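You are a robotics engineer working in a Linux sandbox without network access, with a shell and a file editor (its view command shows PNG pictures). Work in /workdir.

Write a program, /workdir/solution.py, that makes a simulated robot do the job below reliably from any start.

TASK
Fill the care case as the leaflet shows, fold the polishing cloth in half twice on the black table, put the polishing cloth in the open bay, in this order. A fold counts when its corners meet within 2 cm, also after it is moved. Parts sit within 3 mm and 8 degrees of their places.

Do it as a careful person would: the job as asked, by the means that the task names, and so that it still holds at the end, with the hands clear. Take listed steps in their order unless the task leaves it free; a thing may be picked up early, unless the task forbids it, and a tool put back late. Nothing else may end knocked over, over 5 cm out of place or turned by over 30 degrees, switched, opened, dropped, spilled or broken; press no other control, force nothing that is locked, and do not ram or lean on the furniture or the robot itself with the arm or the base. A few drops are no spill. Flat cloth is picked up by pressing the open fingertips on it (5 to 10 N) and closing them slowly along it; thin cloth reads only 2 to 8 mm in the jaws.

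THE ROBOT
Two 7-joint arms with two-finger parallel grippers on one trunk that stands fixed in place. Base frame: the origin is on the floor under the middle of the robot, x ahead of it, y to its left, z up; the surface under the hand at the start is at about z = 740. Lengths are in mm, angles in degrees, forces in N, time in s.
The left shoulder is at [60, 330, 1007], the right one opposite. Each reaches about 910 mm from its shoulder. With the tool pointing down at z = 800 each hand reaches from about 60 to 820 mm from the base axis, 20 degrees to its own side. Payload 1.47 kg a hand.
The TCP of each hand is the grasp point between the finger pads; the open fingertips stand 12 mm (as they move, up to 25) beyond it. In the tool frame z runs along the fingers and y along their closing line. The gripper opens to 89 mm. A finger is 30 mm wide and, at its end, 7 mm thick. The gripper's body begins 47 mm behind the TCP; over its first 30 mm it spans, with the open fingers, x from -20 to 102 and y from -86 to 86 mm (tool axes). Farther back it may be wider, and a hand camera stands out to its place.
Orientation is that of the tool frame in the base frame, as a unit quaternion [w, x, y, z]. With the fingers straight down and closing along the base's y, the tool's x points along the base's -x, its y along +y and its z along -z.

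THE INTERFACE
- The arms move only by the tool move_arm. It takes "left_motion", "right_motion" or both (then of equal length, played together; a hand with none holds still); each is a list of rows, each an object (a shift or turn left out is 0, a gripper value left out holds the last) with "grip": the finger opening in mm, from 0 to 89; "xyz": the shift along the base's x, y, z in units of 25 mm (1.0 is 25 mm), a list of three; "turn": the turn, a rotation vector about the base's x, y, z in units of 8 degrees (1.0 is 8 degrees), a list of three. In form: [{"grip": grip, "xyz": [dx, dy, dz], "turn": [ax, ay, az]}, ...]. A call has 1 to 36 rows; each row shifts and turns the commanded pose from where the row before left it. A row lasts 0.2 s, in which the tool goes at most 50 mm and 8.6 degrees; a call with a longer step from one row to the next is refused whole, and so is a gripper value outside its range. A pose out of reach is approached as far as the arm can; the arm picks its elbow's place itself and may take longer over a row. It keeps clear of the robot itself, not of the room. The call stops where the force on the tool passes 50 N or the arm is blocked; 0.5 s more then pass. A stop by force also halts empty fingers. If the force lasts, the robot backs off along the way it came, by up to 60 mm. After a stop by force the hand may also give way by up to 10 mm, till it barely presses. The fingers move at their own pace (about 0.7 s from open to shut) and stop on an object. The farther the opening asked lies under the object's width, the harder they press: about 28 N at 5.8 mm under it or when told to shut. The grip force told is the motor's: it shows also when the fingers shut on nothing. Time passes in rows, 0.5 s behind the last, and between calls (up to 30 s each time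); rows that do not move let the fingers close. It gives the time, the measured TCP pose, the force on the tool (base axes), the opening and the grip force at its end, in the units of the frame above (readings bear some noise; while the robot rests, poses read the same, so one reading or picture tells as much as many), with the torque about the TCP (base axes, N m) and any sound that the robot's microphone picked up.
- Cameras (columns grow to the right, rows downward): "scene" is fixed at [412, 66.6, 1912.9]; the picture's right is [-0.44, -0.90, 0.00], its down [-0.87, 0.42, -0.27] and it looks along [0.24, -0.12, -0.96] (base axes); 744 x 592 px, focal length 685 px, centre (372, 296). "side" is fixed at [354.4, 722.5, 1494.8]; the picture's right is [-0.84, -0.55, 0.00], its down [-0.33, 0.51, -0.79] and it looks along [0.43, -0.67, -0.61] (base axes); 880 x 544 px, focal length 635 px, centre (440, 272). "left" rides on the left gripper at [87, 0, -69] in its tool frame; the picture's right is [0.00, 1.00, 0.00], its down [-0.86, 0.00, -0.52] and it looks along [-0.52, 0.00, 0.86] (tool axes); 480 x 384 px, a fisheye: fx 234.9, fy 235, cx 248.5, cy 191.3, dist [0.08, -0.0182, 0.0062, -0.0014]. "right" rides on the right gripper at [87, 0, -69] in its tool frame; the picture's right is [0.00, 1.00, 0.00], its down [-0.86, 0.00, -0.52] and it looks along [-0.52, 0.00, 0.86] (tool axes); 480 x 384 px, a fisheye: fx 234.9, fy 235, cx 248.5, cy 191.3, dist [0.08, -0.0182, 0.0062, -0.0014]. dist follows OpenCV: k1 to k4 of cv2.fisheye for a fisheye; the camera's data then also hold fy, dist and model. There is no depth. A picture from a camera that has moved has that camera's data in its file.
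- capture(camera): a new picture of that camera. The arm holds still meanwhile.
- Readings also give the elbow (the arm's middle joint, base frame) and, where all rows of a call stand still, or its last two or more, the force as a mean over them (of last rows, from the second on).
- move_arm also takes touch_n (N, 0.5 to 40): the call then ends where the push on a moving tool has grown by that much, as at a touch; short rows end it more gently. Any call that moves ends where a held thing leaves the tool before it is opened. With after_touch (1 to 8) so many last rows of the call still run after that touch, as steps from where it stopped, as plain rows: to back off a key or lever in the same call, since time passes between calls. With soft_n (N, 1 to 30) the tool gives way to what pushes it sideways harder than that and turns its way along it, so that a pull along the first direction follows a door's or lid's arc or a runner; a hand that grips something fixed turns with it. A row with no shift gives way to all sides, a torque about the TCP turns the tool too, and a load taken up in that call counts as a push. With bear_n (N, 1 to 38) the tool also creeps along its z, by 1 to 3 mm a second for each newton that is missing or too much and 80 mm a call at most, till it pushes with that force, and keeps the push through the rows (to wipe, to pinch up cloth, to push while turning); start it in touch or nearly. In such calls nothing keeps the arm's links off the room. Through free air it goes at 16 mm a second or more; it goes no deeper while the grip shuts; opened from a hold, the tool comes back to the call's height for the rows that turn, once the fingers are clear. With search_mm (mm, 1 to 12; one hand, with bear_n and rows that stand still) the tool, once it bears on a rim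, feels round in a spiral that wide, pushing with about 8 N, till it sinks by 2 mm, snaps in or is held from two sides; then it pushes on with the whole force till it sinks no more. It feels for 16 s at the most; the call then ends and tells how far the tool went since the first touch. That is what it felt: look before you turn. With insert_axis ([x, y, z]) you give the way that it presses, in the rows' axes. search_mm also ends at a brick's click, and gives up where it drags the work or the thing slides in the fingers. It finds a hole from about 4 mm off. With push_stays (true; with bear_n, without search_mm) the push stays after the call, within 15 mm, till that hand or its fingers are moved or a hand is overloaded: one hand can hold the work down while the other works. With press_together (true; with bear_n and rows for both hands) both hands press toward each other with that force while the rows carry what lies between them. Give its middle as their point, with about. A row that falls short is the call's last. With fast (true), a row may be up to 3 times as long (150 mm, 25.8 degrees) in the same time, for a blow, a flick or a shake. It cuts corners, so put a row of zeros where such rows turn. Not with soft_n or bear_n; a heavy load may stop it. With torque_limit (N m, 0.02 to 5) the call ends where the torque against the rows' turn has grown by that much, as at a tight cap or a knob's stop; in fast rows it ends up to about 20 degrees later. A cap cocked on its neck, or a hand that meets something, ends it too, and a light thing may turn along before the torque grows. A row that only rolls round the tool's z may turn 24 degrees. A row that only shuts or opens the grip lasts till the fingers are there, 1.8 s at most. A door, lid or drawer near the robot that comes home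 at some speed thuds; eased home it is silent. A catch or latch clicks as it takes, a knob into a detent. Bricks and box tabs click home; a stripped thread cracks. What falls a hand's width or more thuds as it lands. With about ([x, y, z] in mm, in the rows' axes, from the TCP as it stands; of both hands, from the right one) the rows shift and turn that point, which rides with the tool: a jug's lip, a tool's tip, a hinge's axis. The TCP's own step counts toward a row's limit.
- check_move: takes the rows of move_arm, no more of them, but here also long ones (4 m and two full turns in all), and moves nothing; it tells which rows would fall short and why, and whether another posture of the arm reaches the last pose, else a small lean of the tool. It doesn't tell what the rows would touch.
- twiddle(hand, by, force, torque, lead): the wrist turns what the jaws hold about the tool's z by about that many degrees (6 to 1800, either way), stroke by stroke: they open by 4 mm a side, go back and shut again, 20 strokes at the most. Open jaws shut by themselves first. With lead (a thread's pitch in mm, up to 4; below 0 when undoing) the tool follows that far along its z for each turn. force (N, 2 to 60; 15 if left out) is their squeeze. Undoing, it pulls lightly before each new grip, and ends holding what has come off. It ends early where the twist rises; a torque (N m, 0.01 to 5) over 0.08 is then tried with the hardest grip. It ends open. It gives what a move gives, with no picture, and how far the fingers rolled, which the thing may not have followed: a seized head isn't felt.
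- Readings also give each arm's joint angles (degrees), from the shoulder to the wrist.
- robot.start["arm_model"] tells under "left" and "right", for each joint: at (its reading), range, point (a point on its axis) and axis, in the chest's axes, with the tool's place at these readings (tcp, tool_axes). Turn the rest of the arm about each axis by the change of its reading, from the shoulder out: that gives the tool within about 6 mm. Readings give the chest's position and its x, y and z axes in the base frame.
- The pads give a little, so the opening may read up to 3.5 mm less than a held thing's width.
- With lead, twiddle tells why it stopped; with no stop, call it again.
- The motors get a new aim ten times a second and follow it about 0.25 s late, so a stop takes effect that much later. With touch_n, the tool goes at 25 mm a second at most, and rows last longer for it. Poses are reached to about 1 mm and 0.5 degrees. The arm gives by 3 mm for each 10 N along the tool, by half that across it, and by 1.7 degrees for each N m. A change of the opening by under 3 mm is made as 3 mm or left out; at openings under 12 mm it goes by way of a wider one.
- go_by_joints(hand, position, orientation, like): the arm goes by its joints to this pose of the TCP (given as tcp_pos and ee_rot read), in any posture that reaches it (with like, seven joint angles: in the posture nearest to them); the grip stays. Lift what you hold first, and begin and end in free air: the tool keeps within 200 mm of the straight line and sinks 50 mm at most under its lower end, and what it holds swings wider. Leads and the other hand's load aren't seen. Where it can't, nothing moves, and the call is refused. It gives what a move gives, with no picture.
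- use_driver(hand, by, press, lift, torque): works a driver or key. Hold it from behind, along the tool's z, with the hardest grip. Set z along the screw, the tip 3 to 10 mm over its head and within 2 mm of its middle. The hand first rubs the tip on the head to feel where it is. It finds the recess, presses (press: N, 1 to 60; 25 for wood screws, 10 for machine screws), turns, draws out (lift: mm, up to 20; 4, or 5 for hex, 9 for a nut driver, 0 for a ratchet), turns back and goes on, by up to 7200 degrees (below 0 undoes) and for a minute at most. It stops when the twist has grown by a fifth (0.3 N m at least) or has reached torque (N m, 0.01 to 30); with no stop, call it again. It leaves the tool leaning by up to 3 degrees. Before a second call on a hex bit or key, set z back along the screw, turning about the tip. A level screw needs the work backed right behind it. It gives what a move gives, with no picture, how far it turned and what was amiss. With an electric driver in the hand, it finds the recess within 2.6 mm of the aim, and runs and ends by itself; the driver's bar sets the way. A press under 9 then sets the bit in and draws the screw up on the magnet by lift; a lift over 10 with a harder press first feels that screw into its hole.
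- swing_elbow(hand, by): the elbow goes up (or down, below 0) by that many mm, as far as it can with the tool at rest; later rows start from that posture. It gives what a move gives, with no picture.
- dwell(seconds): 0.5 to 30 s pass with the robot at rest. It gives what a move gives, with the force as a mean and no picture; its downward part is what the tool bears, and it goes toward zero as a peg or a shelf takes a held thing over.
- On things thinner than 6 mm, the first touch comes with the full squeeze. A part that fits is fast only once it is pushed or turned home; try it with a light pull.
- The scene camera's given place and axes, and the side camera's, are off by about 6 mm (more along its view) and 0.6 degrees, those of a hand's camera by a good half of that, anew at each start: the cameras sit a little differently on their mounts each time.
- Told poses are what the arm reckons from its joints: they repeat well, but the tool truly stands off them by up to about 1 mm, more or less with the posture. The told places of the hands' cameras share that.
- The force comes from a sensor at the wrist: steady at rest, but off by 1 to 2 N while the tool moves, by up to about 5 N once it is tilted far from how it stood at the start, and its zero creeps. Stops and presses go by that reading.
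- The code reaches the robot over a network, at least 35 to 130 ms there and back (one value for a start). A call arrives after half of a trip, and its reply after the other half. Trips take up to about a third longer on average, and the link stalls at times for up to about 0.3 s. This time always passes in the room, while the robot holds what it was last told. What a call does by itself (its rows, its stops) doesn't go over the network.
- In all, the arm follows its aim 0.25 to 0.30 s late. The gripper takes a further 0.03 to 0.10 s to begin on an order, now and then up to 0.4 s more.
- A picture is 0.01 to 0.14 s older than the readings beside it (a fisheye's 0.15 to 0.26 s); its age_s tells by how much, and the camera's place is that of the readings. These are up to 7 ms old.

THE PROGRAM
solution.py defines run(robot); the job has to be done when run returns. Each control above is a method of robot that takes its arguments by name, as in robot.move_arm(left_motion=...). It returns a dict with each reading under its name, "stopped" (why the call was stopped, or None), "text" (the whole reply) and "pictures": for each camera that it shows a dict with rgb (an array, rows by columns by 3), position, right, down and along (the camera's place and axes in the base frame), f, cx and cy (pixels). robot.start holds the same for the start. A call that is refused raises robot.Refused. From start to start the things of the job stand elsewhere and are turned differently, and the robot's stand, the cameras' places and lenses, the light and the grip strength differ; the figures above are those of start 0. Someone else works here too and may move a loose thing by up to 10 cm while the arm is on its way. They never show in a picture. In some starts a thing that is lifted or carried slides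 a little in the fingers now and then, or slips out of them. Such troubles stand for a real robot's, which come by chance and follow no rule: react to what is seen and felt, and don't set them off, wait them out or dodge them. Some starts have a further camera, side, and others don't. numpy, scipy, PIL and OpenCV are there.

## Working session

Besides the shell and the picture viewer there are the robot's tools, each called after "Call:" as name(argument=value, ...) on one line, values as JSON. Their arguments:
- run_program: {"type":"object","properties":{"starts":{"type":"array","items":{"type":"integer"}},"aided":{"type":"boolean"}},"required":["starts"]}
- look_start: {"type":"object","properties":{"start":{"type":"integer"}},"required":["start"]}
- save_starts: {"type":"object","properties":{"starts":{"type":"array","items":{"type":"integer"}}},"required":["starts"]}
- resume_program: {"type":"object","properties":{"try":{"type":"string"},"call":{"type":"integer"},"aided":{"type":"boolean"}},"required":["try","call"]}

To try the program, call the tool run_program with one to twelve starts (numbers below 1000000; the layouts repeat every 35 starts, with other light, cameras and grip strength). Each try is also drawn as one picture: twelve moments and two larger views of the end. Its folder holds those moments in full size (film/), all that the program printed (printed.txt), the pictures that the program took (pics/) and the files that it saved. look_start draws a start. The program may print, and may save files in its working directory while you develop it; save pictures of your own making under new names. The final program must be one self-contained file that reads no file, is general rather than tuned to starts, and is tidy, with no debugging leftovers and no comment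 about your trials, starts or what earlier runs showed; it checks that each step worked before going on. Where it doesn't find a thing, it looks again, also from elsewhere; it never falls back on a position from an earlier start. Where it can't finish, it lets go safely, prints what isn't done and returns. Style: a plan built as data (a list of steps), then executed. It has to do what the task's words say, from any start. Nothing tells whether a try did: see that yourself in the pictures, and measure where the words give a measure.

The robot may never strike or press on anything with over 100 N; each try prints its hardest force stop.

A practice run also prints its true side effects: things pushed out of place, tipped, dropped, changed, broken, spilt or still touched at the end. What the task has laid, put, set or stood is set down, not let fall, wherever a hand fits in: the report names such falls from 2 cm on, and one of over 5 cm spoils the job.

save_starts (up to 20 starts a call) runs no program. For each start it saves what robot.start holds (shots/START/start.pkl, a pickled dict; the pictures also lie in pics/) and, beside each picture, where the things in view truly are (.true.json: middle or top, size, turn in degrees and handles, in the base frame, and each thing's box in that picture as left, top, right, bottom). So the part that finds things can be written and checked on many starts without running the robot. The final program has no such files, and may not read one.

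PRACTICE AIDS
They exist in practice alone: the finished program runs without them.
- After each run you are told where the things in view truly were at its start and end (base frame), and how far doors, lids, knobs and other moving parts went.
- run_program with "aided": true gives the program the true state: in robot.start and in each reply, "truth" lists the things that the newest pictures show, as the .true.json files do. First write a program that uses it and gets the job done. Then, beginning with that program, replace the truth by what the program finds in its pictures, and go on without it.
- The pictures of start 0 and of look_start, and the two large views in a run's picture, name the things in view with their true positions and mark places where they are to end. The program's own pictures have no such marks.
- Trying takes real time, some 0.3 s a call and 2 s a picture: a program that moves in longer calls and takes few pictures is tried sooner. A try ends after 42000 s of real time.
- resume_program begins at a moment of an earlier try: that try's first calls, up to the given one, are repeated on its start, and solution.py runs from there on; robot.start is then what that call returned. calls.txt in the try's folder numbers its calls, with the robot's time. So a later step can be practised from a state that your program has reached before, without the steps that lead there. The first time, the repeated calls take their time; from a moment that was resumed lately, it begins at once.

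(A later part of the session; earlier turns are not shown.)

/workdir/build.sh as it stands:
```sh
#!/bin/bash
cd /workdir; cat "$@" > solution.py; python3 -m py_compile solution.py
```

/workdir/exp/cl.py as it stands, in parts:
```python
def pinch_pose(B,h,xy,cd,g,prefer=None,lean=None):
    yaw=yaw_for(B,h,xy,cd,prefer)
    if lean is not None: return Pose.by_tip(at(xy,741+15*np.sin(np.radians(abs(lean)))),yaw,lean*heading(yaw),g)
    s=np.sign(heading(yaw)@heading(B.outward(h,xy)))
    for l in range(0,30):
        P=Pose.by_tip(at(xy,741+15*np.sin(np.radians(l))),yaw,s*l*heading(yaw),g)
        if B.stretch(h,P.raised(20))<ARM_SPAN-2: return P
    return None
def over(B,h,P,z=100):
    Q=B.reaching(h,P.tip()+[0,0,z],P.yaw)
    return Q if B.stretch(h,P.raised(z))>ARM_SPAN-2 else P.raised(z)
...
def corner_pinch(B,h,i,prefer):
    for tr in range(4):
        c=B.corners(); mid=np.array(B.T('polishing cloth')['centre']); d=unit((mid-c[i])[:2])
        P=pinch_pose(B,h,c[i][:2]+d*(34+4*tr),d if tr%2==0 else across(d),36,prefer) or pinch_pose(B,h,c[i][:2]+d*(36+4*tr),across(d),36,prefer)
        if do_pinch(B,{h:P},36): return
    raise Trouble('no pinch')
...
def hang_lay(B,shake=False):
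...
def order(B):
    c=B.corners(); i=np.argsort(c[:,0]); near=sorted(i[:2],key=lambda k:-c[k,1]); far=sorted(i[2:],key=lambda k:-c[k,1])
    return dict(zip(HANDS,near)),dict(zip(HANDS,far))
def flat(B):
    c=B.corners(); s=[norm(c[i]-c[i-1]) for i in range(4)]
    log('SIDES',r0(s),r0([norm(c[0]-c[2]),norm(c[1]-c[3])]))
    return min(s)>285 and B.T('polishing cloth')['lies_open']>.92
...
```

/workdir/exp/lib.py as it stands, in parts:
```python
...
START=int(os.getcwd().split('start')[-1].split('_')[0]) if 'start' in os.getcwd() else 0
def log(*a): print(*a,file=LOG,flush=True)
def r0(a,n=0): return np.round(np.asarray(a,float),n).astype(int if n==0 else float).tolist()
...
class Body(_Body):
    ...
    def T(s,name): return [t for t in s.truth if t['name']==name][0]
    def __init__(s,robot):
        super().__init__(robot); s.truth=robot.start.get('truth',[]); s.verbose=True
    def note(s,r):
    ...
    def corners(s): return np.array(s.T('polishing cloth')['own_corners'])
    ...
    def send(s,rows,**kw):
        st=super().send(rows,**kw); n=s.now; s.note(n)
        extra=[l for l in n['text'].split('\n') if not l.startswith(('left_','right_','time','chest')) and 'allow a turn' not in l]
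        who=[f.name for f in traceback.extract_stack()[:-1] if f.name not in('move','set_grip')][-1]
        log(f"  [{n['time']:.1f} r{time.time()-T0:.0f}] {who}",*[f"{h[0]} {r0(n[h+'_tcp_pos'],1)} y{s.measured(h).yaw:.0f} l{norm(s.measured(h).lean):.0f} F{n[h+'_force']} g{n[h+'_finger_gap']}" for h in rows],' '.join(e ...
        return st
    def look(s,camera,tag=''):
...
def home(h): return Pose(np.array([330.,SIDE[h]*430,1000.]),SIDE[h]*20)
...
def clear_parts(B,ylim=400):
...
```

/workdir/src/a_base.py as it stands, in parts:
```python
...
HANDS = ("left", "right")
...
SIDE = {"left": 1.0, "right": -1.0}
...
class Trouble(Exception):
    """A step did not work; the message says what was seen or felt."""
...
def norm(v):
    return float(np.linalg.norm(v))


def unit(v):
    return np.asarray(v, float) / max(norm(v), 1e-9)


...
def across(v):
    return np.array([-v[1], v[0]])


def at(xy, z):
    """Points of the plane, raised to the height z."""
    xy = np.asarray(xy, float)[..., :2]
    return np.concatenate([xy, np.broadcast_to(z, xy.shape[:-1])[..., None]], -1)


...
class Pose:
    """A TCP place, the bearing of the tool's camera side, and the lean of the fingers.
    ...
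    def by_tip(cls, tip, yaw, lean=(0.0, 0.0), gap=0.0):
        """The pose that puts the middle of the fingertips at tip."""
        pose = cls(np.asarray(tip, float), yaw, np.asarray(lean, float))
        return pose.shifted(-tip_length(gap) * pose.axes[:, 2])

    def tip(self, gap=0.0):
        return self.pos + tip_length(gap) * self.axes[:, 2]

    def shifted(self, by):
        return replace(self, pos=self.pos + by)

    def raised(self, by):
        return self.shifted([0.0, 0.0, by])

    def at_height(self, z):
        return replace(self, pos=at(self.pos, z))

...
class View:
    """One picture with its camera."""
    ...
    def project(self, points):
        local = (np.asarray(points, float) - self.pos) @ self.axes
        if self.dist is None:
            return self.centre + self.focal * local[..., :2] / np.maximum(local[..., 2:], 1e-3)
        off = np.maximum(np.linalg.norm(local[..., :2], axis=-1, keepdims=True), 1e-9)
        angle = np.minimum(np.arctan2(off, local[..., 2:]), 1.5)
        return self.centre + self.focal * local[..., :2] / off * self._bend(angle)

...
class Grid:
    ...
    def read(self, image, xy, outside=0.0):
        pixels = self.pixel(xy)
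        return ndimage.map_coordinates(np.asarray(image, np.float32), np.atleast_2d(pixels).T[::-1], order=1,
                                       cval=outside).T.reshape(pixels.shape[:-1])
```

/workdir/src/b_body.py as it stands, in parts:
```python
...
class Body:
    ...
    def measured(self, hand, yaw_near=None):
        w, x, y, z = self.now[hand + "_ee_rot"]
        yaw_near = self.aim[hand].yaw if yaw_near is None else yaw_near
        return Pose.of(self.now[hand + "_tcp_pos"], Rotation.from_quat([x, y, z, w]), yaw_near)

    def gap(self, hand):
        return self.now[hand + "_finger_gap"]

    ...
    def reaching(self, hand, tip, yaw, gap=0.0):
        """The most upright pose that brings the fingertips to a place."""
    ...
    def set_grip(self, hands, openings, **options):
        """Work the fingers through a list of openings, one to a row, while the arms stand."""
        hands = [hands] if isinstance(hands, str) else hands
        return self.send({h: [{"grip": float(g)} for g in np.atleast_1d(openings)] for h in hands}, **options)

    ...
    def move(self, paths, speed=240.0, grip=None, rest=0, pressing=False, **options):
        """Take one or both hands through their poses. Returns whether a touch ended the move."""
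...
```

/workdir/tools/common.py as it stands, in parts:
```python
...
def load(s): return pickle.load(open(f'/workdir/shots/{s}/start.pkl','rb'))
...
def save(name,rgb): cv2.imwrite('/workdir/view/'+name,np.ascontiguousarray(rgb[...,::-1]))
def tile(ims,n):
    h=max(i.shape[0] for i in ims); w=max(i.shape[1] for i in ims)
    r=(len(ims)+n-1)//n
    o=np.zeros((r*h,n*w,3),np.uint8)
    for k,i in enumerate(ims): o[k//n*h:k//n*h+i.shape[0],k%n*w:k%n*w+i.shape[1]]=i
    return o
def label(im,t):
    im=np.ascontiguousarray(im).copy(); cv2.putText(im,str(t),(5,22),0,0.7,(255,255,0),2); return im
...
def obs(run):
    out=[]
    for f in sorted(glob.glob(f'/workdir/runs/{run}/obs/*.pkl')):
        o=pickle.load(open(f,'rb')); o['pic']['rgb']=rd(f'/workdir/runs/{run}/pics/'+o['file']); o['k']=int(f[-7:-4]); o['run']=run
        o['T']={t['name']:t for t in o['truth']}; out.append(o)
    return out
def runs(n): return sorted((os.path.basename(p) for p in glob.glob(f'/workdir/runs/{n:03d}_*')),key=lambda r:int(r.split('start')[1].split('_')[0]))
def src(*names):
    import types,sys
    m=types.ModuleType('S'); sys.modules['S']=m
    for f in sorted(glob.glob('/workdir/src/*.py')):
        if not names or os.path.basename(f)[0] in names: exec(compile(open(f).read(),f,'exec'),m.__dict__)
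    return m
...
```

```bash
cd /workdir; for s in 1 36 71 106 4 39 74 109 31 66 101 136; do echo "== $s"; awk '/^VAR/{f=1} f' runs/006_start$s/log.txt | grep -v "pic \|stopped in row\|^  File\|^    " | sed -e 's/ r[0-9]*\]/]/' | cut -c1-230 | tail -9 | grep -v "g30.0\|g39\." | head -6; done
```

```text
== 1
== 36
  [229.5] fold1 l [329.8, 431.3, 1000.5] y20 l1 F[-0.6, 0.8, -0.4] g25.3 r [329.6, -429.4, 999.9] y-20 l0 F[0.2, -0.2, 0.0] g24.9  [[532, -69, 751], [615, 199, 750], [484, 204, 741], [501, -79, 752]] 0.34
FOLD1 [[131, -5, 9], [31, 10, -1]] moved [[20, 0], [21, 2]] 762.0
  [239.5] do_pinch l [617.0, 159.1, 765.9] y-7 l1 F[-1.6, 1.0, 7.3] g2.5  [[652, -57, 741], [618, 185, 741], [484, 205, 741], [500, -79, 752]] 0.42
  [240.8] do_pinch l [615.5, 160.5, 773.5] y-7 l0 F[-0.6, 0.9, -0.4] g2.1  [[652, -57, 741], [616, 187, 741], [484, 205, 741], [500, -79, 752]] 0.42
  [243.8] fold2 l [589.9, -49.0, 779.8] y-7 l0 F[-0.6, 1.0, -0.3] g2.5  [[651, -62, 741], [590, -23, 748], [528, 199, 741], [500, -79, 752]] 0.36
  [248.3] fold2 l [330.0, 429.2, 1000.1] y20 l0 F[-0.7, 1.0, -0.6] g30.4  [[651, -61, 741], [592, -26, 747], [528, 199, 741], [500, -79, 752]] 0.36
== 71
== 106
VAR 3 30 12 26 False 40
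Traceback (most recent call last):
AttributeError: 'NoneType' object has no attribute 'tip'

== 4
== 39
== 74
== 109
VAR 7 30 12 26 False 40
Traceback (most recent call last):
<run_path>.Trouble: the left arm fell short of its aim

== 31
VAR 8 30 26 16 True 0
  [238.6] do_pinch l [656.3, 175.3, 772.3] y87 l0 F[-0.1, 0.0, 0.2] g29.9 r [640.8, -62.7, 774.1] y-87 l0 F[0.2, -0.1, -0.1] g30.4  [[666, -78, 759], [683, 191, 743], [448, 201, 741], [469, -88, 741]] 0.81
  [247.0] do_pinch l [657.5, 175.0, 765.7] y88 l0 F[-1.8, 0.5, 7.3] g0.0  [[665, -72, 757], [675, 194, 743], [465, 213, 741], [470, -77, 741]] 0.8
  [255.7] do_pinch r [641.7, -63.1, 766.2] y-87 l0 F[-1.2, -0.1, 6.9] g2.9  [[652, -75, 748], [675, 194, 743], [465, 208, 741], [487, -81, 741]] 0.75
  [256.9] do_pinch l [657.4, 175.0, 777.8] y88 l0 F[0.0, 0.2, -0.1] g0.0  [[652, -75, 748], [695, 197, 743], [465, 207, 741], [487, -81, 741]] 0.76
  [258.2] do_pinch r [640.8, -63.1, 773.2] y-87 l0 F[0.1, -0.3, -0.2] g2.9  [[651, -75, 755], [695, 197, 743], [465, 207, 741], [487, -81, 741]] 0.76
== 66
== 101
VAR 10 30 10 26 False 0
  [237.3] do_pinch l [668.0, 168.7, 773.6] y-3 l0 F[-0.1, -0.1, -0.2] g29.6 r [657.3, -59.0, 773.3] y-3 l0 F[0.4, 0.3, -0.3] g30.4  [[665, -85, 747], [680, 194, 743], [445, 185, 741], [473, -107, 741]] 0.81
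  [245.7] do_pinch l [670.3, 168.7, 767.1] y-3 l0 F[-0.2, 0.9, 6.9] g2.4  [[665, -81, 745], [683, 181, 741], [446, 187, 741], [475, -106, 741]] 0.8
  [254.1] do_pinch r [659.2, -58.9, 767.2] y-3 l1 F[-0.4, -0.6, 6.9] g2.0  [[668, -69, 742], [683, 181, 742], [446, 186, 741], [479, -107, 741]] 0.79
  [256.2] do_pinch l [670.5, 168.0, 778.9] y-3 l1 F[-0.1, 0.1, -0.4] g2.4  [[668, -69, 742], [683, 180, 745], [446, 186, 741], [479, -107, 741]] 0.79
  [257.4] do_pinch r [657.4, -59.4, 773.6] y-3 l0 F[0.4, 0.2, -0.4] g1.6  [[658, -73, 743], [683, 180, 745], [446, 186, 741], [479, -107, 741]] 0.79
== 136
  [115.3] fold1 l [329.2, 430.7, 997.7] y20 l1 F[0.2, 0.0, 0.0] g24.8 r [329.3, -430.6, 998.0] y-20 l0 F[-0.1, 0.0, -0.2] g24.4  [[431, -106, 742], [431, 188, 741], [465, 173, 747], [469, -87, 745]] 0.41
FOLD1 [[34, -15, 6], [38, 19, 3]] moved [[1, 1], [2, 0]] 763.0
  [122.0] do_pinch l [520.4, 146.8, 767.0] y0 l1 F[0.7, 0.1, 8.8] g2.0  [[443, -96, 742], [447, 191, 741], [471, 180, 752], [481, -73, 745]] 0.39
  [123.2] do_pinch l [518.1, 147.4, 774.6] y0 l1 F[0.0, 0.0, 0.1] g2.0  [[443, -96, 742], [444, 192, 741], [470, 182, 755], [481, -73, 745]] 0.4
  [126.2] fold2 l [520.1, -61.6, 780.3] y0 l0 F[0.0, 0.3, 1.1] g2.0  [[442, -94, 741], [572, 34, 770], [520, -28, 755], [477, -76, 745]] 0.21
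FOLD2 [190, 85, 68, 40, 106, 153] [[442, -94, 741], [572, 43, 763], [522, -26, 758], [477, -76, 746]] 0.21 788.0
```

```bash
cd /workdir; cut -c1-150 runs/006_start136/calls.txt | sed -n '1,4p;38,60p'; python -c "
import pickle
s=pickle.load(open('shots/0/start.pkl','rb')); print(s['arm_model']['left']['point'][0], s['arm_model']['right']['point'][0], s.keys())"
```

```text
1 3.6 s move_arm
2 3.7 s capture
3 5.7 s move_arm
4 7.5 s move_arm
38 81.5 s capture
39 85.4 s move_arm
40 86.6 s move_arm
41 89.3 s move_arm
42 89.4 s capture
43 92.1 s move_arm
44 93.3 s move_arm
45 100.3 s move_arm
46 101.6 s move_arm
47 104.2 s move_arm
48 105.4 s move_arm
49 106.6 s move_arm
50 110.6 s move_arm
51 110.6 s capture
52 112.5 s move_arm
53 115.3 s move_arm
54 115.4 s capture
55 117.6 s move_arm
56 118.8 s move_arm
57 122.0 s move_arm
58 123.2 s move_arm
59 126.2 s move_arm
60 126.3 s capture
[60.0, 330.0, 0.0] [60.0, -330.0, 0.0] dict_keys(['stopped', 'text', 'time', 'left_tcp_pos', 'left_ee_rot', 'left_force', 'left_wrist_torque', 'left_finger_gap', 'left_finger_force', 'left_joint angles', 'left_elbow', 'right_tcp_pos', 'right_ee_rot', 'right_force', 'right_wrist_torque', 'right_finger_gap', 'right_finger_force', 'right_joint angles', 'right_elbow', 'chest position', 'chest axes', 'pictures', 'arm_model'])
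```

```bash
cd /workdir; python - <<'E'
import re
s=open('exp/lib.py').read()
s=s.replace("""        super().__init__(robot); s.truth""","""        if 'arm_model' not in robot.start:
            robot.start['arm_model']={h:{'point':[np.array([60.,SIDE[h]*330,0])]} for h in HANDS}
        super().__init__(robot); s.truth""")
open('exp/lib.py','w').write(s)
E
cat > exp/cl2.py <<'E'

def pinch2(B,Ps,g,f=7,n=3,lift=15,z=70,together=True):
    B.move({h:[B.aim[h].at_height(max(B.aim[h].pos[2],765+z)),over(B,h,P,z),P.raised(9)] for h,P in Ps.items()},grip=g,speed=400,pressing=True)
    if together:
        B.move({h:P.raised(2) for h,P in Ps.items()},speed=25,pressing=True)
        B.set_grip(list(Ps),[g]*6+list(np.linspace(g,0,n+1)[1:]),bear_n=f)
    else:
      for h,P in Ps.items():
        B.move({h:P.raised(-6)},speed=25,touch_n=3,pressing=True)
        B.set_grip(h,[g]*3+list(np.linspace(g,0,n+1)[1:]),bear_n=f)
    if lift: B.move({h:P.raised(lift) for h,P in Ps.items()},speed=100)
    return all(B.gap(h)>0.6 for h in Ps)
def midfold(B,g=30,ins=15,way=-1,lean=35,extra=50):
    near,far=order(B); c=B.corners()[:,:2]
    m={h:(c[near[h]]+c[far[h]])/2 for h in HANDS}
    v=unit(m['left']-m['right']); u=-across(v)
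    Ps={h:pinch_pose(B,h,m[h]-SIDE[h]*v*ins,u,g,SIDE[h]*80) for h in HANDS}
    if not pinch2(B,Ps,g): raise Trouble('mid pinch')
    d=u*way
    def both(s,z,l=0): return {h:Pose.by_tip(at(Ps[h].tip(g)[:2]+d*s,740+z),Ps[h].yaw,-d*l) for h in HANDS}
    def path(*ps): return {h:[p[h] for p in ps] for h in HANDS}
    B.move(path(both(0,165),both(-60,170)),speed=120); B.look('side','hang')
    B.move(path(both(-30,140),both(30,70,lean/2),both(40+extra,18,lean),both(60+extra,10,lean)),speed=120); B.look('side','laid')
    B.set_grip(HANDS,[20])
    B.move(path(both(75+extra,30,lean),both(80+extra,80,0)),speed=120)
    B.move({h:home(h) for h in HANDS},speed=400); B.look('scene','fold1'); B.look('side','fold1')
    e=B.corners()
    log('FOLD1',[r0(e[far[h]]-e[near[h]]) for h in HANDS],B.T('polishing cloth')['top_z'])
    return near,far
E
cat > exp/e4.py <<'E'
def experiment(B):
    midfold(B)
E
./build.sh src/a_base.py src/b_body.py exp/lib.py exp/cl.py exp/cl2.py exp/e4.py; python -c "import solution"; rm -f log.txt
```

```text
(no output)
```

Call:
resume_program(try="006_start136", call=41, aided=true)

```text
start 136: the program ran to its end; ended at 102 s after 4 calls; force stops 0; side effects: none; picture: runs/007_start136/film.png
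truly, at the start (base frame, mm): care case middle [632.0, -393.0, 760.0], turned 153.0 degrees; groove wash bottle middle [508.0, 139.0, 789.0], turned 90.0 degrees; stylus drops vial middle [702.0, -60.0, 770.0], turned -84.0 degrees; bubble level middle [653.0, 209.0, 756.0], turned -126.0 degrees; singles adapter middle [500.0, 333.0, 759.0], turned 95.0 degrees; tip putty pot middle [451.0, 169.0, 760.0], turned -33.0 degrees; groove brush middle [693.0, 453.0, 759.0], turned -144.0 degrees; polishing cloth middle [600.0, 5.0, 756.0], its own corners [[579.0, 116.0, 741.0], [599.0, 19.0, 741.0], [704.0, -102.0, 741.0], [492.0, -45.0, 741.0]], 30% lying open; black table top [750.0, -70.0, 740.0], turned -90.0 degrees; open bay top [660.0, -339.0, 748.0], turned 153.0 degrees
truly, at the end (base frame, mm): care case middle [632.0, -393.0, 760.0], turned 153.0 degrees; groove wash bottle middle [430.0, 541.0, 789.0], turned 90.0 degrees; stylus drops vial middle [499.0, 538.0, 770.0], turned -85.0 degrees; bubble level middle [561.0, 541.0, 756.0], turned -126.0 degrees; singles adapter middle [500.0, 333.0, 759.0], turned 95.0 degrees; tip putty pot middle [626.0, 541.0, 760.0], turned -33.0 degrees; groove brush middle [693.0, 453.0, 759.0], turned -144.0 degrees; polishing cloth middle [585.0, 44.0, 742.0], its own corners [[435.0, -106.0, 743.0], [436.0, 189.0, 745.0], [721.0, 196.0, 741.0], [731.0, -94.0, 741.0]], 95% lying open; black table top [750.0, -70.0, 740.0], turned -90.0 degrees; open bay top [660.0, -339.0, 748.0], turned 153.0 degrees; care kit leaflet middle [931.0, 40.0, 873.0], turned -85.0 degrees
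```

```bash
cd /workdir; cut -c1-260 runs/007_start136/log.txt
```

```text
  [91.8 r456] pinch2 l [584.4, 170.0, 775.5] y88 l0 F[-0.1, 0.3, 0.0] g29.6 r [578.4, -89.8, 774.2] y-91 l0 F[-0.2, -0.3, 0.2] g29.6  [[429, -106, 744], [430, 187, 744], [738, 184, 741], [727, -103, 741]] 0.98
  [92.8 r462] pinch2 l [584.1, 170.9, 768.4] y89 l0 F[-0.1, 0.2, 0.3] g29.6 r [578.8, -90.0, 767.5] y-91 l0 F[0.0, -0.2, 0.0] g29.6  [[429, -106, 744], [430, 187, 745], [738, 184, 741], [727, -103, 741]] 0.98
  [100.6 r550] pinch2 l [585.0, 169.2, 767.1] y89 l0 F[-1.4, 0.1, 7.7] g6.8 r [580.2, -88.9, 765.9] y-91 l0 F[-2.4, -1.0, 7.7] g0.8  [[436, -107, 743], [439, 189, 744], [722, 196, 741], [731, -95, 741]] 0.95
  [101.7 r558] pinch2 l [583.7, 170.3, 775.0] y89 l0 F[-0.2, 0.2, 0.0] g0.0 r [578.5, -90.3, 773.8] y-91 l0 F[-0.3, 0.1, -0.3] g0.4 stopped in row 3 (left hand): the held thing left the tool; the commanded pose is now the measured one [[435, -106, 743], [436, 
Traceback (most recent call last):
  File "solution.py", line 366, in run
    try: experiment(B)
         ~~~~~~~~~~^^^
  File "solution.py", line 513, in experiment
    midfold(B)
    ~~~~~~~^^^
  File "solution.py", line 500, in midfold
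    if not pinch2(B,Ps,g): raise Trouble('mid pinch')
           ~~~~~~^^^^^^^^
  File "solution.py", line 493, in pinch2
    if lift: B.move({h:P.raised(lift) for h,P in Ps.items()},speed=100)
             ~~~~~~^^^^^^^^^^^^^^^^^^^^^^^^^^^^^^^^^^^^^^^^^^^^^^^^^^^^
  File "solution.py", line 290, in move
    raise Trouble(stopped or f"the {short[0]} arm fell short of its aim")
<run_path>.Trouble: stopped in row 3 (left hand): the held thing left the tool; the commanded pose is now the measured one
```

```bash
cd /workdir; python - <<'E'
s=open('exp/cl2.py').read()
s=s.replace("""    if lift: B.move""","""    for h in Ps: B.look(h,'pinched')
    if lift: B.move""")
open('exp/cl2.py','w').write(s)
E
cat > exp/e4.py <<'E'
def experiment(B):
    midfold(B,g=56)
E
./build.sh src/a_base.py src/b_body.py exp/lib.py exp/cl.py exp/cl2.py exp/e4.py
```

```text
(no output)
```

Call:
resume_program(try="006_start136", call=41, aided=true)

```text
start 136: the program ran to its end; ended at 111 s after 15 calls; force stops 0; side effects: none; picture: runs/008_start136/film.png
truly, at the start (base frame, mm): care case middle [632.0, -393.0, 760.0], turned 153.0 degrees; groove wash bottle middle [508.0, 139.0, 789.0], turned 90.0 degrees; stylus drops vial middle [702.0, -60.0, 770.0], turned -84.0 degrees; bubble level middle [653.0, 209.0, 756.0], turned -126.0 degrees; singles adapter middle [500.0, 333.0, 759.0], turned 95.0 degrees; tip putty pot middle [451.0, 169.0, 760.0], turned -33.0 degrees; groove brush middle [693.0, 453.0, 759.0], turned -144.0 degrees; polishing cloth middle [600.0, 5.0, 756.0], its own corners [[579.0, 116.0, 741.0], [599.0, 19.0, 741.0], [704.0, -102.0, 741.0], [492.0, -45.0, 741.0]], 30% lying open; black table top [750.0, -70.0,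 740.0], turned -90.0 degrees; open bay top [660.0, -339.0, 748.0], turned 153.0 degrees
truly, at the end (base frame, mm): care case middle [632.0, -393.0, 760.0], turned 153.0 degrees; groove wash bottle middle [430.0, 541.0, 789.0], turned 90.0 degrees; stylus drops vial middle [499.0, 538.0, 770.0], turned -85.0 degrees; bubble level middle [561.0, 541.0, 756.0], turned -126.0 degrees; singles adapter middle [500.0, 333.0, 759.0], turned 95.0 degrees; tip putty pot middle [626.0, 541.0, 760.0], turned -33.0 degrees; groove brush middle [693.0, 453.0, 759.0], turned -144.0 degrees; polishing cloth middle [526.0, 36.0, 744.0], its own corners [[566.0, -119.0, 741.0], [568.0, 179.0, 741.0], [624.0, 183.0, 741.0], [606.0, -110.0, 743.0]], 54% lying open; black table top [750.0, -70.0, 740.0], turned -90.0 degrees; open bay top [660.0, -339.0, 748.0], turned 153.0 degrees
```

```bash
cd /workdir; cut -c1-260 runs/008_start136/log.txt; ls runs/008_start136/pics
```

```text
  [91.9 r14] pinch2 l [583.9, 170.7, 771.9] y88 l0 F[0.0, 0.2, 0.1] g55.6 r [578.8, -90.2, 771.3] y-91 l0 F[-0.2, -0.5, 0.0] g55.6  [[429, -106, 744], [430, 187, 744], [738, 184, 741], [727, -103, 741]] 0.98
  [92.8 r19] pinch2 l [584.0, 170.7, 765.9] y89 l0 F[-0.1, 0.2, 0.3] g55.6 r [579.1, -90.0, 764.6] y-91 l0 F[0.0, -0.2, 0.0] g55.6  [[429, -106, 744], [430, 187, 745], [738, 184, 741], [727, -103, 741]] 0.98
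  [96.8 r61] pinch2 l [584.8, 169.7, 767.1] y89 l0 F[-2.2, 0.2, 6.9] g9.6 r [582.9, -88.7, 770.3] y-91 l1 F[0.4, -0.6, 11.1] g5.2  [[461, -115, 742], [455, 182, 745], [723, 189, 741], [719, -105, 741]] 0.86
  pic 1 left pinched
  pic 2 right pinched
  [98.8 r91] pinch2 l [583.9, 171.2, 775.8] y89 l0 F[0.1, -1.1, 0.0] g2.9 r [578.9, -89.7, 774.9] y-91 l0 F[-0.1, 1.1, 0.2] g2.9  [[467, -117, 742], [462, 180, 745], [725, 186, 741], [711, -106, 741]] 0.84
  [101.6 r127] midfold l [644.6, 170.2, 932.1] y89 l0 F[0.0, -0.7, 0.2] g2.9 r [639.2, -90.7, 933.6] y-91 l0 F[-0.2, 0.5, -0.1] g2.9  [[635, -119, 797], [639, 170, 781], [664, 177, 753], [648, -111, 774]] 0.11
  pic 3 side hang
  [105.1 r179] midfold l [459.2, 173.0, 769.8] y88 l35 F[-0.4, -0.9, -0.3] g2.9 r [455.0, -86.3, 770.6] y-91 l35 F[-0.6, 2.2, 0.8] g2.9  [[567, -119, 741], [568, 179, 741], [624, 183, 741], [606, -110, 743]] 0.52
  pic 4 side laid
  [106.1 r193] midfold l [459.3, 172.9, 769.9] y88 l35 F[-0.5, 0.1, -0.4] g19.6 r [454.2, -87.5, 769.8] y-92 l35 F[-1.0, 0.3, -0.7] g19.6  [[566, -119, 741], [568, 179, 741], [624, 183, 741], [606, -110, 743]] 0.53
  [108.4 r207] midfold l [453.4, 172.7, 844.1] y89 l0 F[-0.1, 0.3, 0.1] g19.6 r [448.4, -86.9, 843.8] y-91 l0 F[0.0, 0.1, 0.1] g20.0  [[566, -119, 741], [568, 179, 741], [624, 183, 741], [606, -110, 743]] 0.54
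  [110.6 r212] midfold l [330.0, 430.3, 999.6] y20 l0 F[0.1, 0.3, 0.0] g19.6 r [330.2, -430.0, 998.9] y-20 l0 F[-0.2, 0.0, 0.0] g20.0  [[566, -119, 741], [568, 179, 741], [624, 183, 741], [606, -110, 743]] 0.54
  pic 5 scene fold1
  pic 6 side fold1
FOLD1 [[56, 4, 0], [40, 9, 2]] 771.0
061_left.json
061_left.png
062_right.json
062_right.png
066_side.json
066_side.png
069_side.json
069_side.png
074_scene.json
074_scene.png
075_side.json
075_side.png
```

```bash
cd /workdir; cat > tools/show.py <<'E'
import sys; sys.path.insert(0,'/workdir/tools')
from common import *
S=src('a')
def cropc(o,half=190,size=400):
    v=S.View(o['pic']); im=o['pic']['rgb']
    if o['cam'] in('left','right'): im=im[:, 48:432]; return label(cv2.resize(im,(size,size)),f"{o['k']} {o['tag']}")
    c=np.array(o['T']['polishing cloth']['centre']); p=v.project(c); k=v.focal[0]/np.linalg.norm(c-v.pos)*half
    M=np.array([[size/2/k,0,size/2-p[0]*size/2/k],[0,size/2/k,size/2-p[1]*size/2/k]])
    return label(((cv2.warpAffine(im,M,(size,size),flags=cv2.INTER_CUBIC)/255.)**.8*255).astype(np.uint8),f"{o['run'].split('start')[1]}:{o['k']} {o['tag']}")
if __name__=='__main__':
    n=int(sys.argv[1]); sel=sys.argv[2:] ; ims=[]
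    for r in runs(n):
        for o in obs(r):
            if not sel or o['tag'] in sel or o['cam']+':'+o['tag'] in sel: ims.append(cropc(o,size=int(os.environ.get('SZ',400)),half=int(os.environ.get('HALF',190))))
    save('a.png',tile(ims,int(os.environ.get('N',3))))
E
python tools/show.py 8
```

```text
(no output)
```

View /workdir/view/a.png

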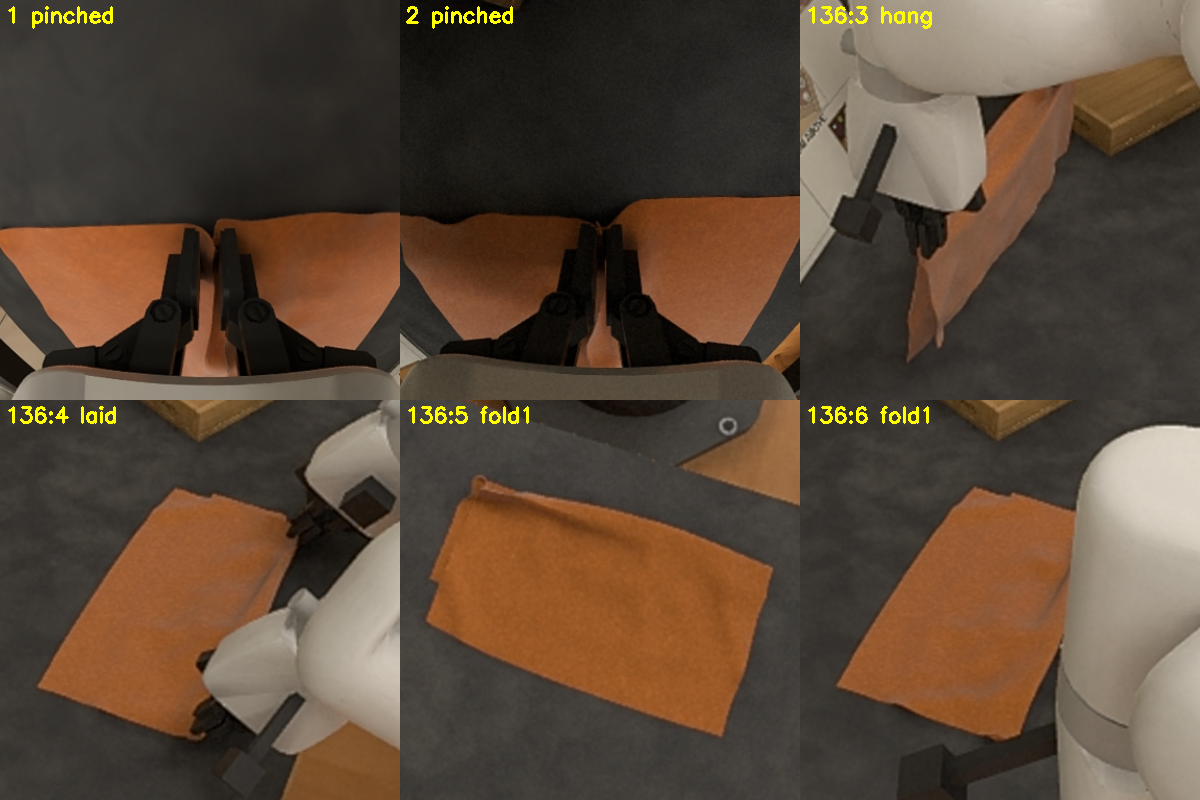

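```bash
cd /workdir
cat > exp/cl2.py <<'E'

def pinch2(B,Ps,g,f=7,n=8,lift=15,z=70,together=True,pics=False):
    B.move({h:[B.aim[h].at_height(max(B.aim[h].pos[2],765+z)),over(B,h,P,z),P.raised(12)] for h,P in Ps.items()},grip=g,speed=400,pressing=True)
    B.move({h:P.raised(3) for h,P in Ps.items()},speed=25,pressing=True)
    for hs in ([list(Ps)] if together else [[h] for h in Ps]):
        B.set_grip(hs,[g]*6+list(np.linspace(g,0,n+1)[1:])+[0,0],bear_n=f)
    if pics:
        for h in Ps: B.look(h,'pinched')
    try:
        if lift: B.move({h:P.raised(lift) for h,P in Ps.items()},speed=100)
    except Trouble as e: log(e)
    return all(B.gap(h)>0.8 for h in Ps)
def path(*ps): return {h:[p[h] for p in ps] for h in ps[0]}
def flatten1(B):
    B.move({h:home(h) for h in HANDS},speed=500); B.look('scene')
    B.verbose=False; clear_parts(B,380); B.verbose=True
    corner_pinch(B,'left',2,0)
    c=B.corners()
    B.move({'left':B.reaching('left',at(c[3][:2]+[150,170],820),B.aim['left'].yaw+45)})
    corner_pinch(B,'right',3,-20)
    hang_lay(B,False)
    flat(B)
def midfold(B,g=30,ins=15,way=-1,lean=35,extra=50,f=7,n=8,together=True):
    near,far=order(B); c=B.corners()[:,:2]
    v=unit(c[near['left']]-c[near['right']]); u=-across(v)
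    m={h:c[near[h]]+u*150 for h in HANDS}
    for tr in range(2):
        Ps={h:pinch_pose(B,h,m[h]-SIDE[h]*v*(ins+6*tr),u,g,SIDE[h]*80) for h in HANDS}
        if pinch2(B,Ps,g+10*tr,f,n,together=together): break
        log('MIDMISS')
    else: raise Trouble('mid pinch')
    e=B.corners()[:,:2]
    log('TAKEUP',[r0([(e[near[h]]-c[near[h]])@u,(c[far[h]]-e[far[h]])@u]) for h in HANDS])
    d=u*way
    def both(s,z,l=0): return {h:Pose.by_tip(at(Ps[h].tip(g)[:2]+d*s,740+z),Ps[h].yaw,-d*l) for h in HANDS}
    B.move(path(both(0,175),both(-60,180)),speed=120,rest=3); B.look('side','hang')
    e=B.corners()
    log('HANG',[r0([920-e[near[h],2],920-e[far[h],2]]) for h in HANDS])
    B.move(path(both(-20,150),both(40,70,lean/2),both(40+extra,18,lean),both(60+extra,10,lean)),speed=120)
    B.set_grip(HANDS,[24])
    B.move(path(both(75+extra,30,lean),both(80+extra,80,0)),speed=120)
    B.move({h:home(h) for h in HANDS},speed=400); B.look('scene','fold1')
    e=B.corners()
    log('FOLD1',[r0(e[far[h]]-e[near[h]]) for h in HANDS],B.T('polishing cloth')['top_z'])
    return near,far
def layer_test(B,near,far,g,f,n):
    c=B.corners()[:,:2]; Ps={}
    for h in HANDS:
        x=min(c[near[h],0],c[far[h],0])-22; y=SIDE[h]*(min(SIDE[h]*c[near[h],1],SIDE[h]*c[far[h],1])-g/2-18)
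        Ps[h]=pinch_pose(B,h,np.array([x,y]),np.array([0,1.]),g,0)
    if Ps['left'].pos[1]-Ps['right'].pos[1]<180:
        s=(180-(Ps['left'].pos[1]-Ps['right'].pos[1]))/2
        Ps={h:P.shifted([0,SIDE[h]*s,0]) for h,P in Ps.items()}
    pinch2(B,Ps,g,f,n,lift=0)
    try: B.move({h:P.shifted([-25,0,100]) for h,P in Ps.items()},speed=100,rest=2)
    except Trouble as e: log(e)
    e=B.corners(); B.look('side','layers')
    log('LAYERS',g,f,n,[(B.gap(h),r0([e[far[h],2]-740,e[near[h],2]-740])) for h in HANDS])
    B.move({h:[P.shifted([25,SIDE[h]*10,35]),P.shifted([10,SIDE[h]*22,8])] for h,P in Ps.items()},speed=100,pressing=True)
    B.set_grip(HANDS,[0]*4+list(np.linspace(0,g,5)[1:]),bear_n=4)
    B.move({h:P.raised(60) for h,P in Ps.items()},speed=200)
def drag_test(B,near,far,f):
    c=B.corners()[:,:2]
    Ps={h:pinch_pose(B,h,np.array([min(c[near[h],0],c[far[h],0])-50,c[far[h],1]-SIDE[h]*40]),np.array([0,1.]),20,0) for h in HANDS}
    B.move({h:[over(B,h,P,70),P.raised(12)] for h,P in Ps.items()},grip=20,speed=400,pressing=True)
    B.move({h:P.raised(3) for h,P in Ps.items()},speed=25,pressing=True)
    B.send({h:[{}]*6+[{'xyz':[.2,0,0]}]*6 for h in HANDS},bear_n=f)
    for h in HANDS: B.aim[h]=B.measured(h)
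    B.move({h:B.aim[h].raised(60) for h in HANDS},speed=200)
    e=B.corners()[:,:2]
    log('DRAG',f,[(r0(e[far[h]]-c[far[h]]),r0(e[near[h]]-c[near[h]])) for h in HANDS])
E
cat > exp/e4.py <<'E'
STARTS=[1,36,71,106,4,39,74,109,31,66,101,136]
def experiment(B):
    k=STARTS.index(START)
    flatten1(B)
    g,f,tog=[(44,7,True),(56,5,True),(56,9,False),(70,7,True)][k%4]
    log('VAR',k,g,f,tog)
    near,far=midfold(B,g=g,f=f,together=tog,lean=[0,35,35][k//4],extra=[50,50,20][k//4])
    T=[(50,7,8),(76,7,10),(50,13,8),(76,13,10),(50,4,8),(60,22,8)]
    drag_test(B,near,far,[2,4,8][k%3])
    layer_test(B,near,far,*T[k%6])
    layer_test(B,near,far,*T[(k+3-k//6)%6])
E
./build.sh src/a_base.py src/b_body.py exp/lib.py exp/cl.py exp/cl2.py exp/e4.py; python -c "import solution"; rm -f log.txt
```

```text
(no output)
```

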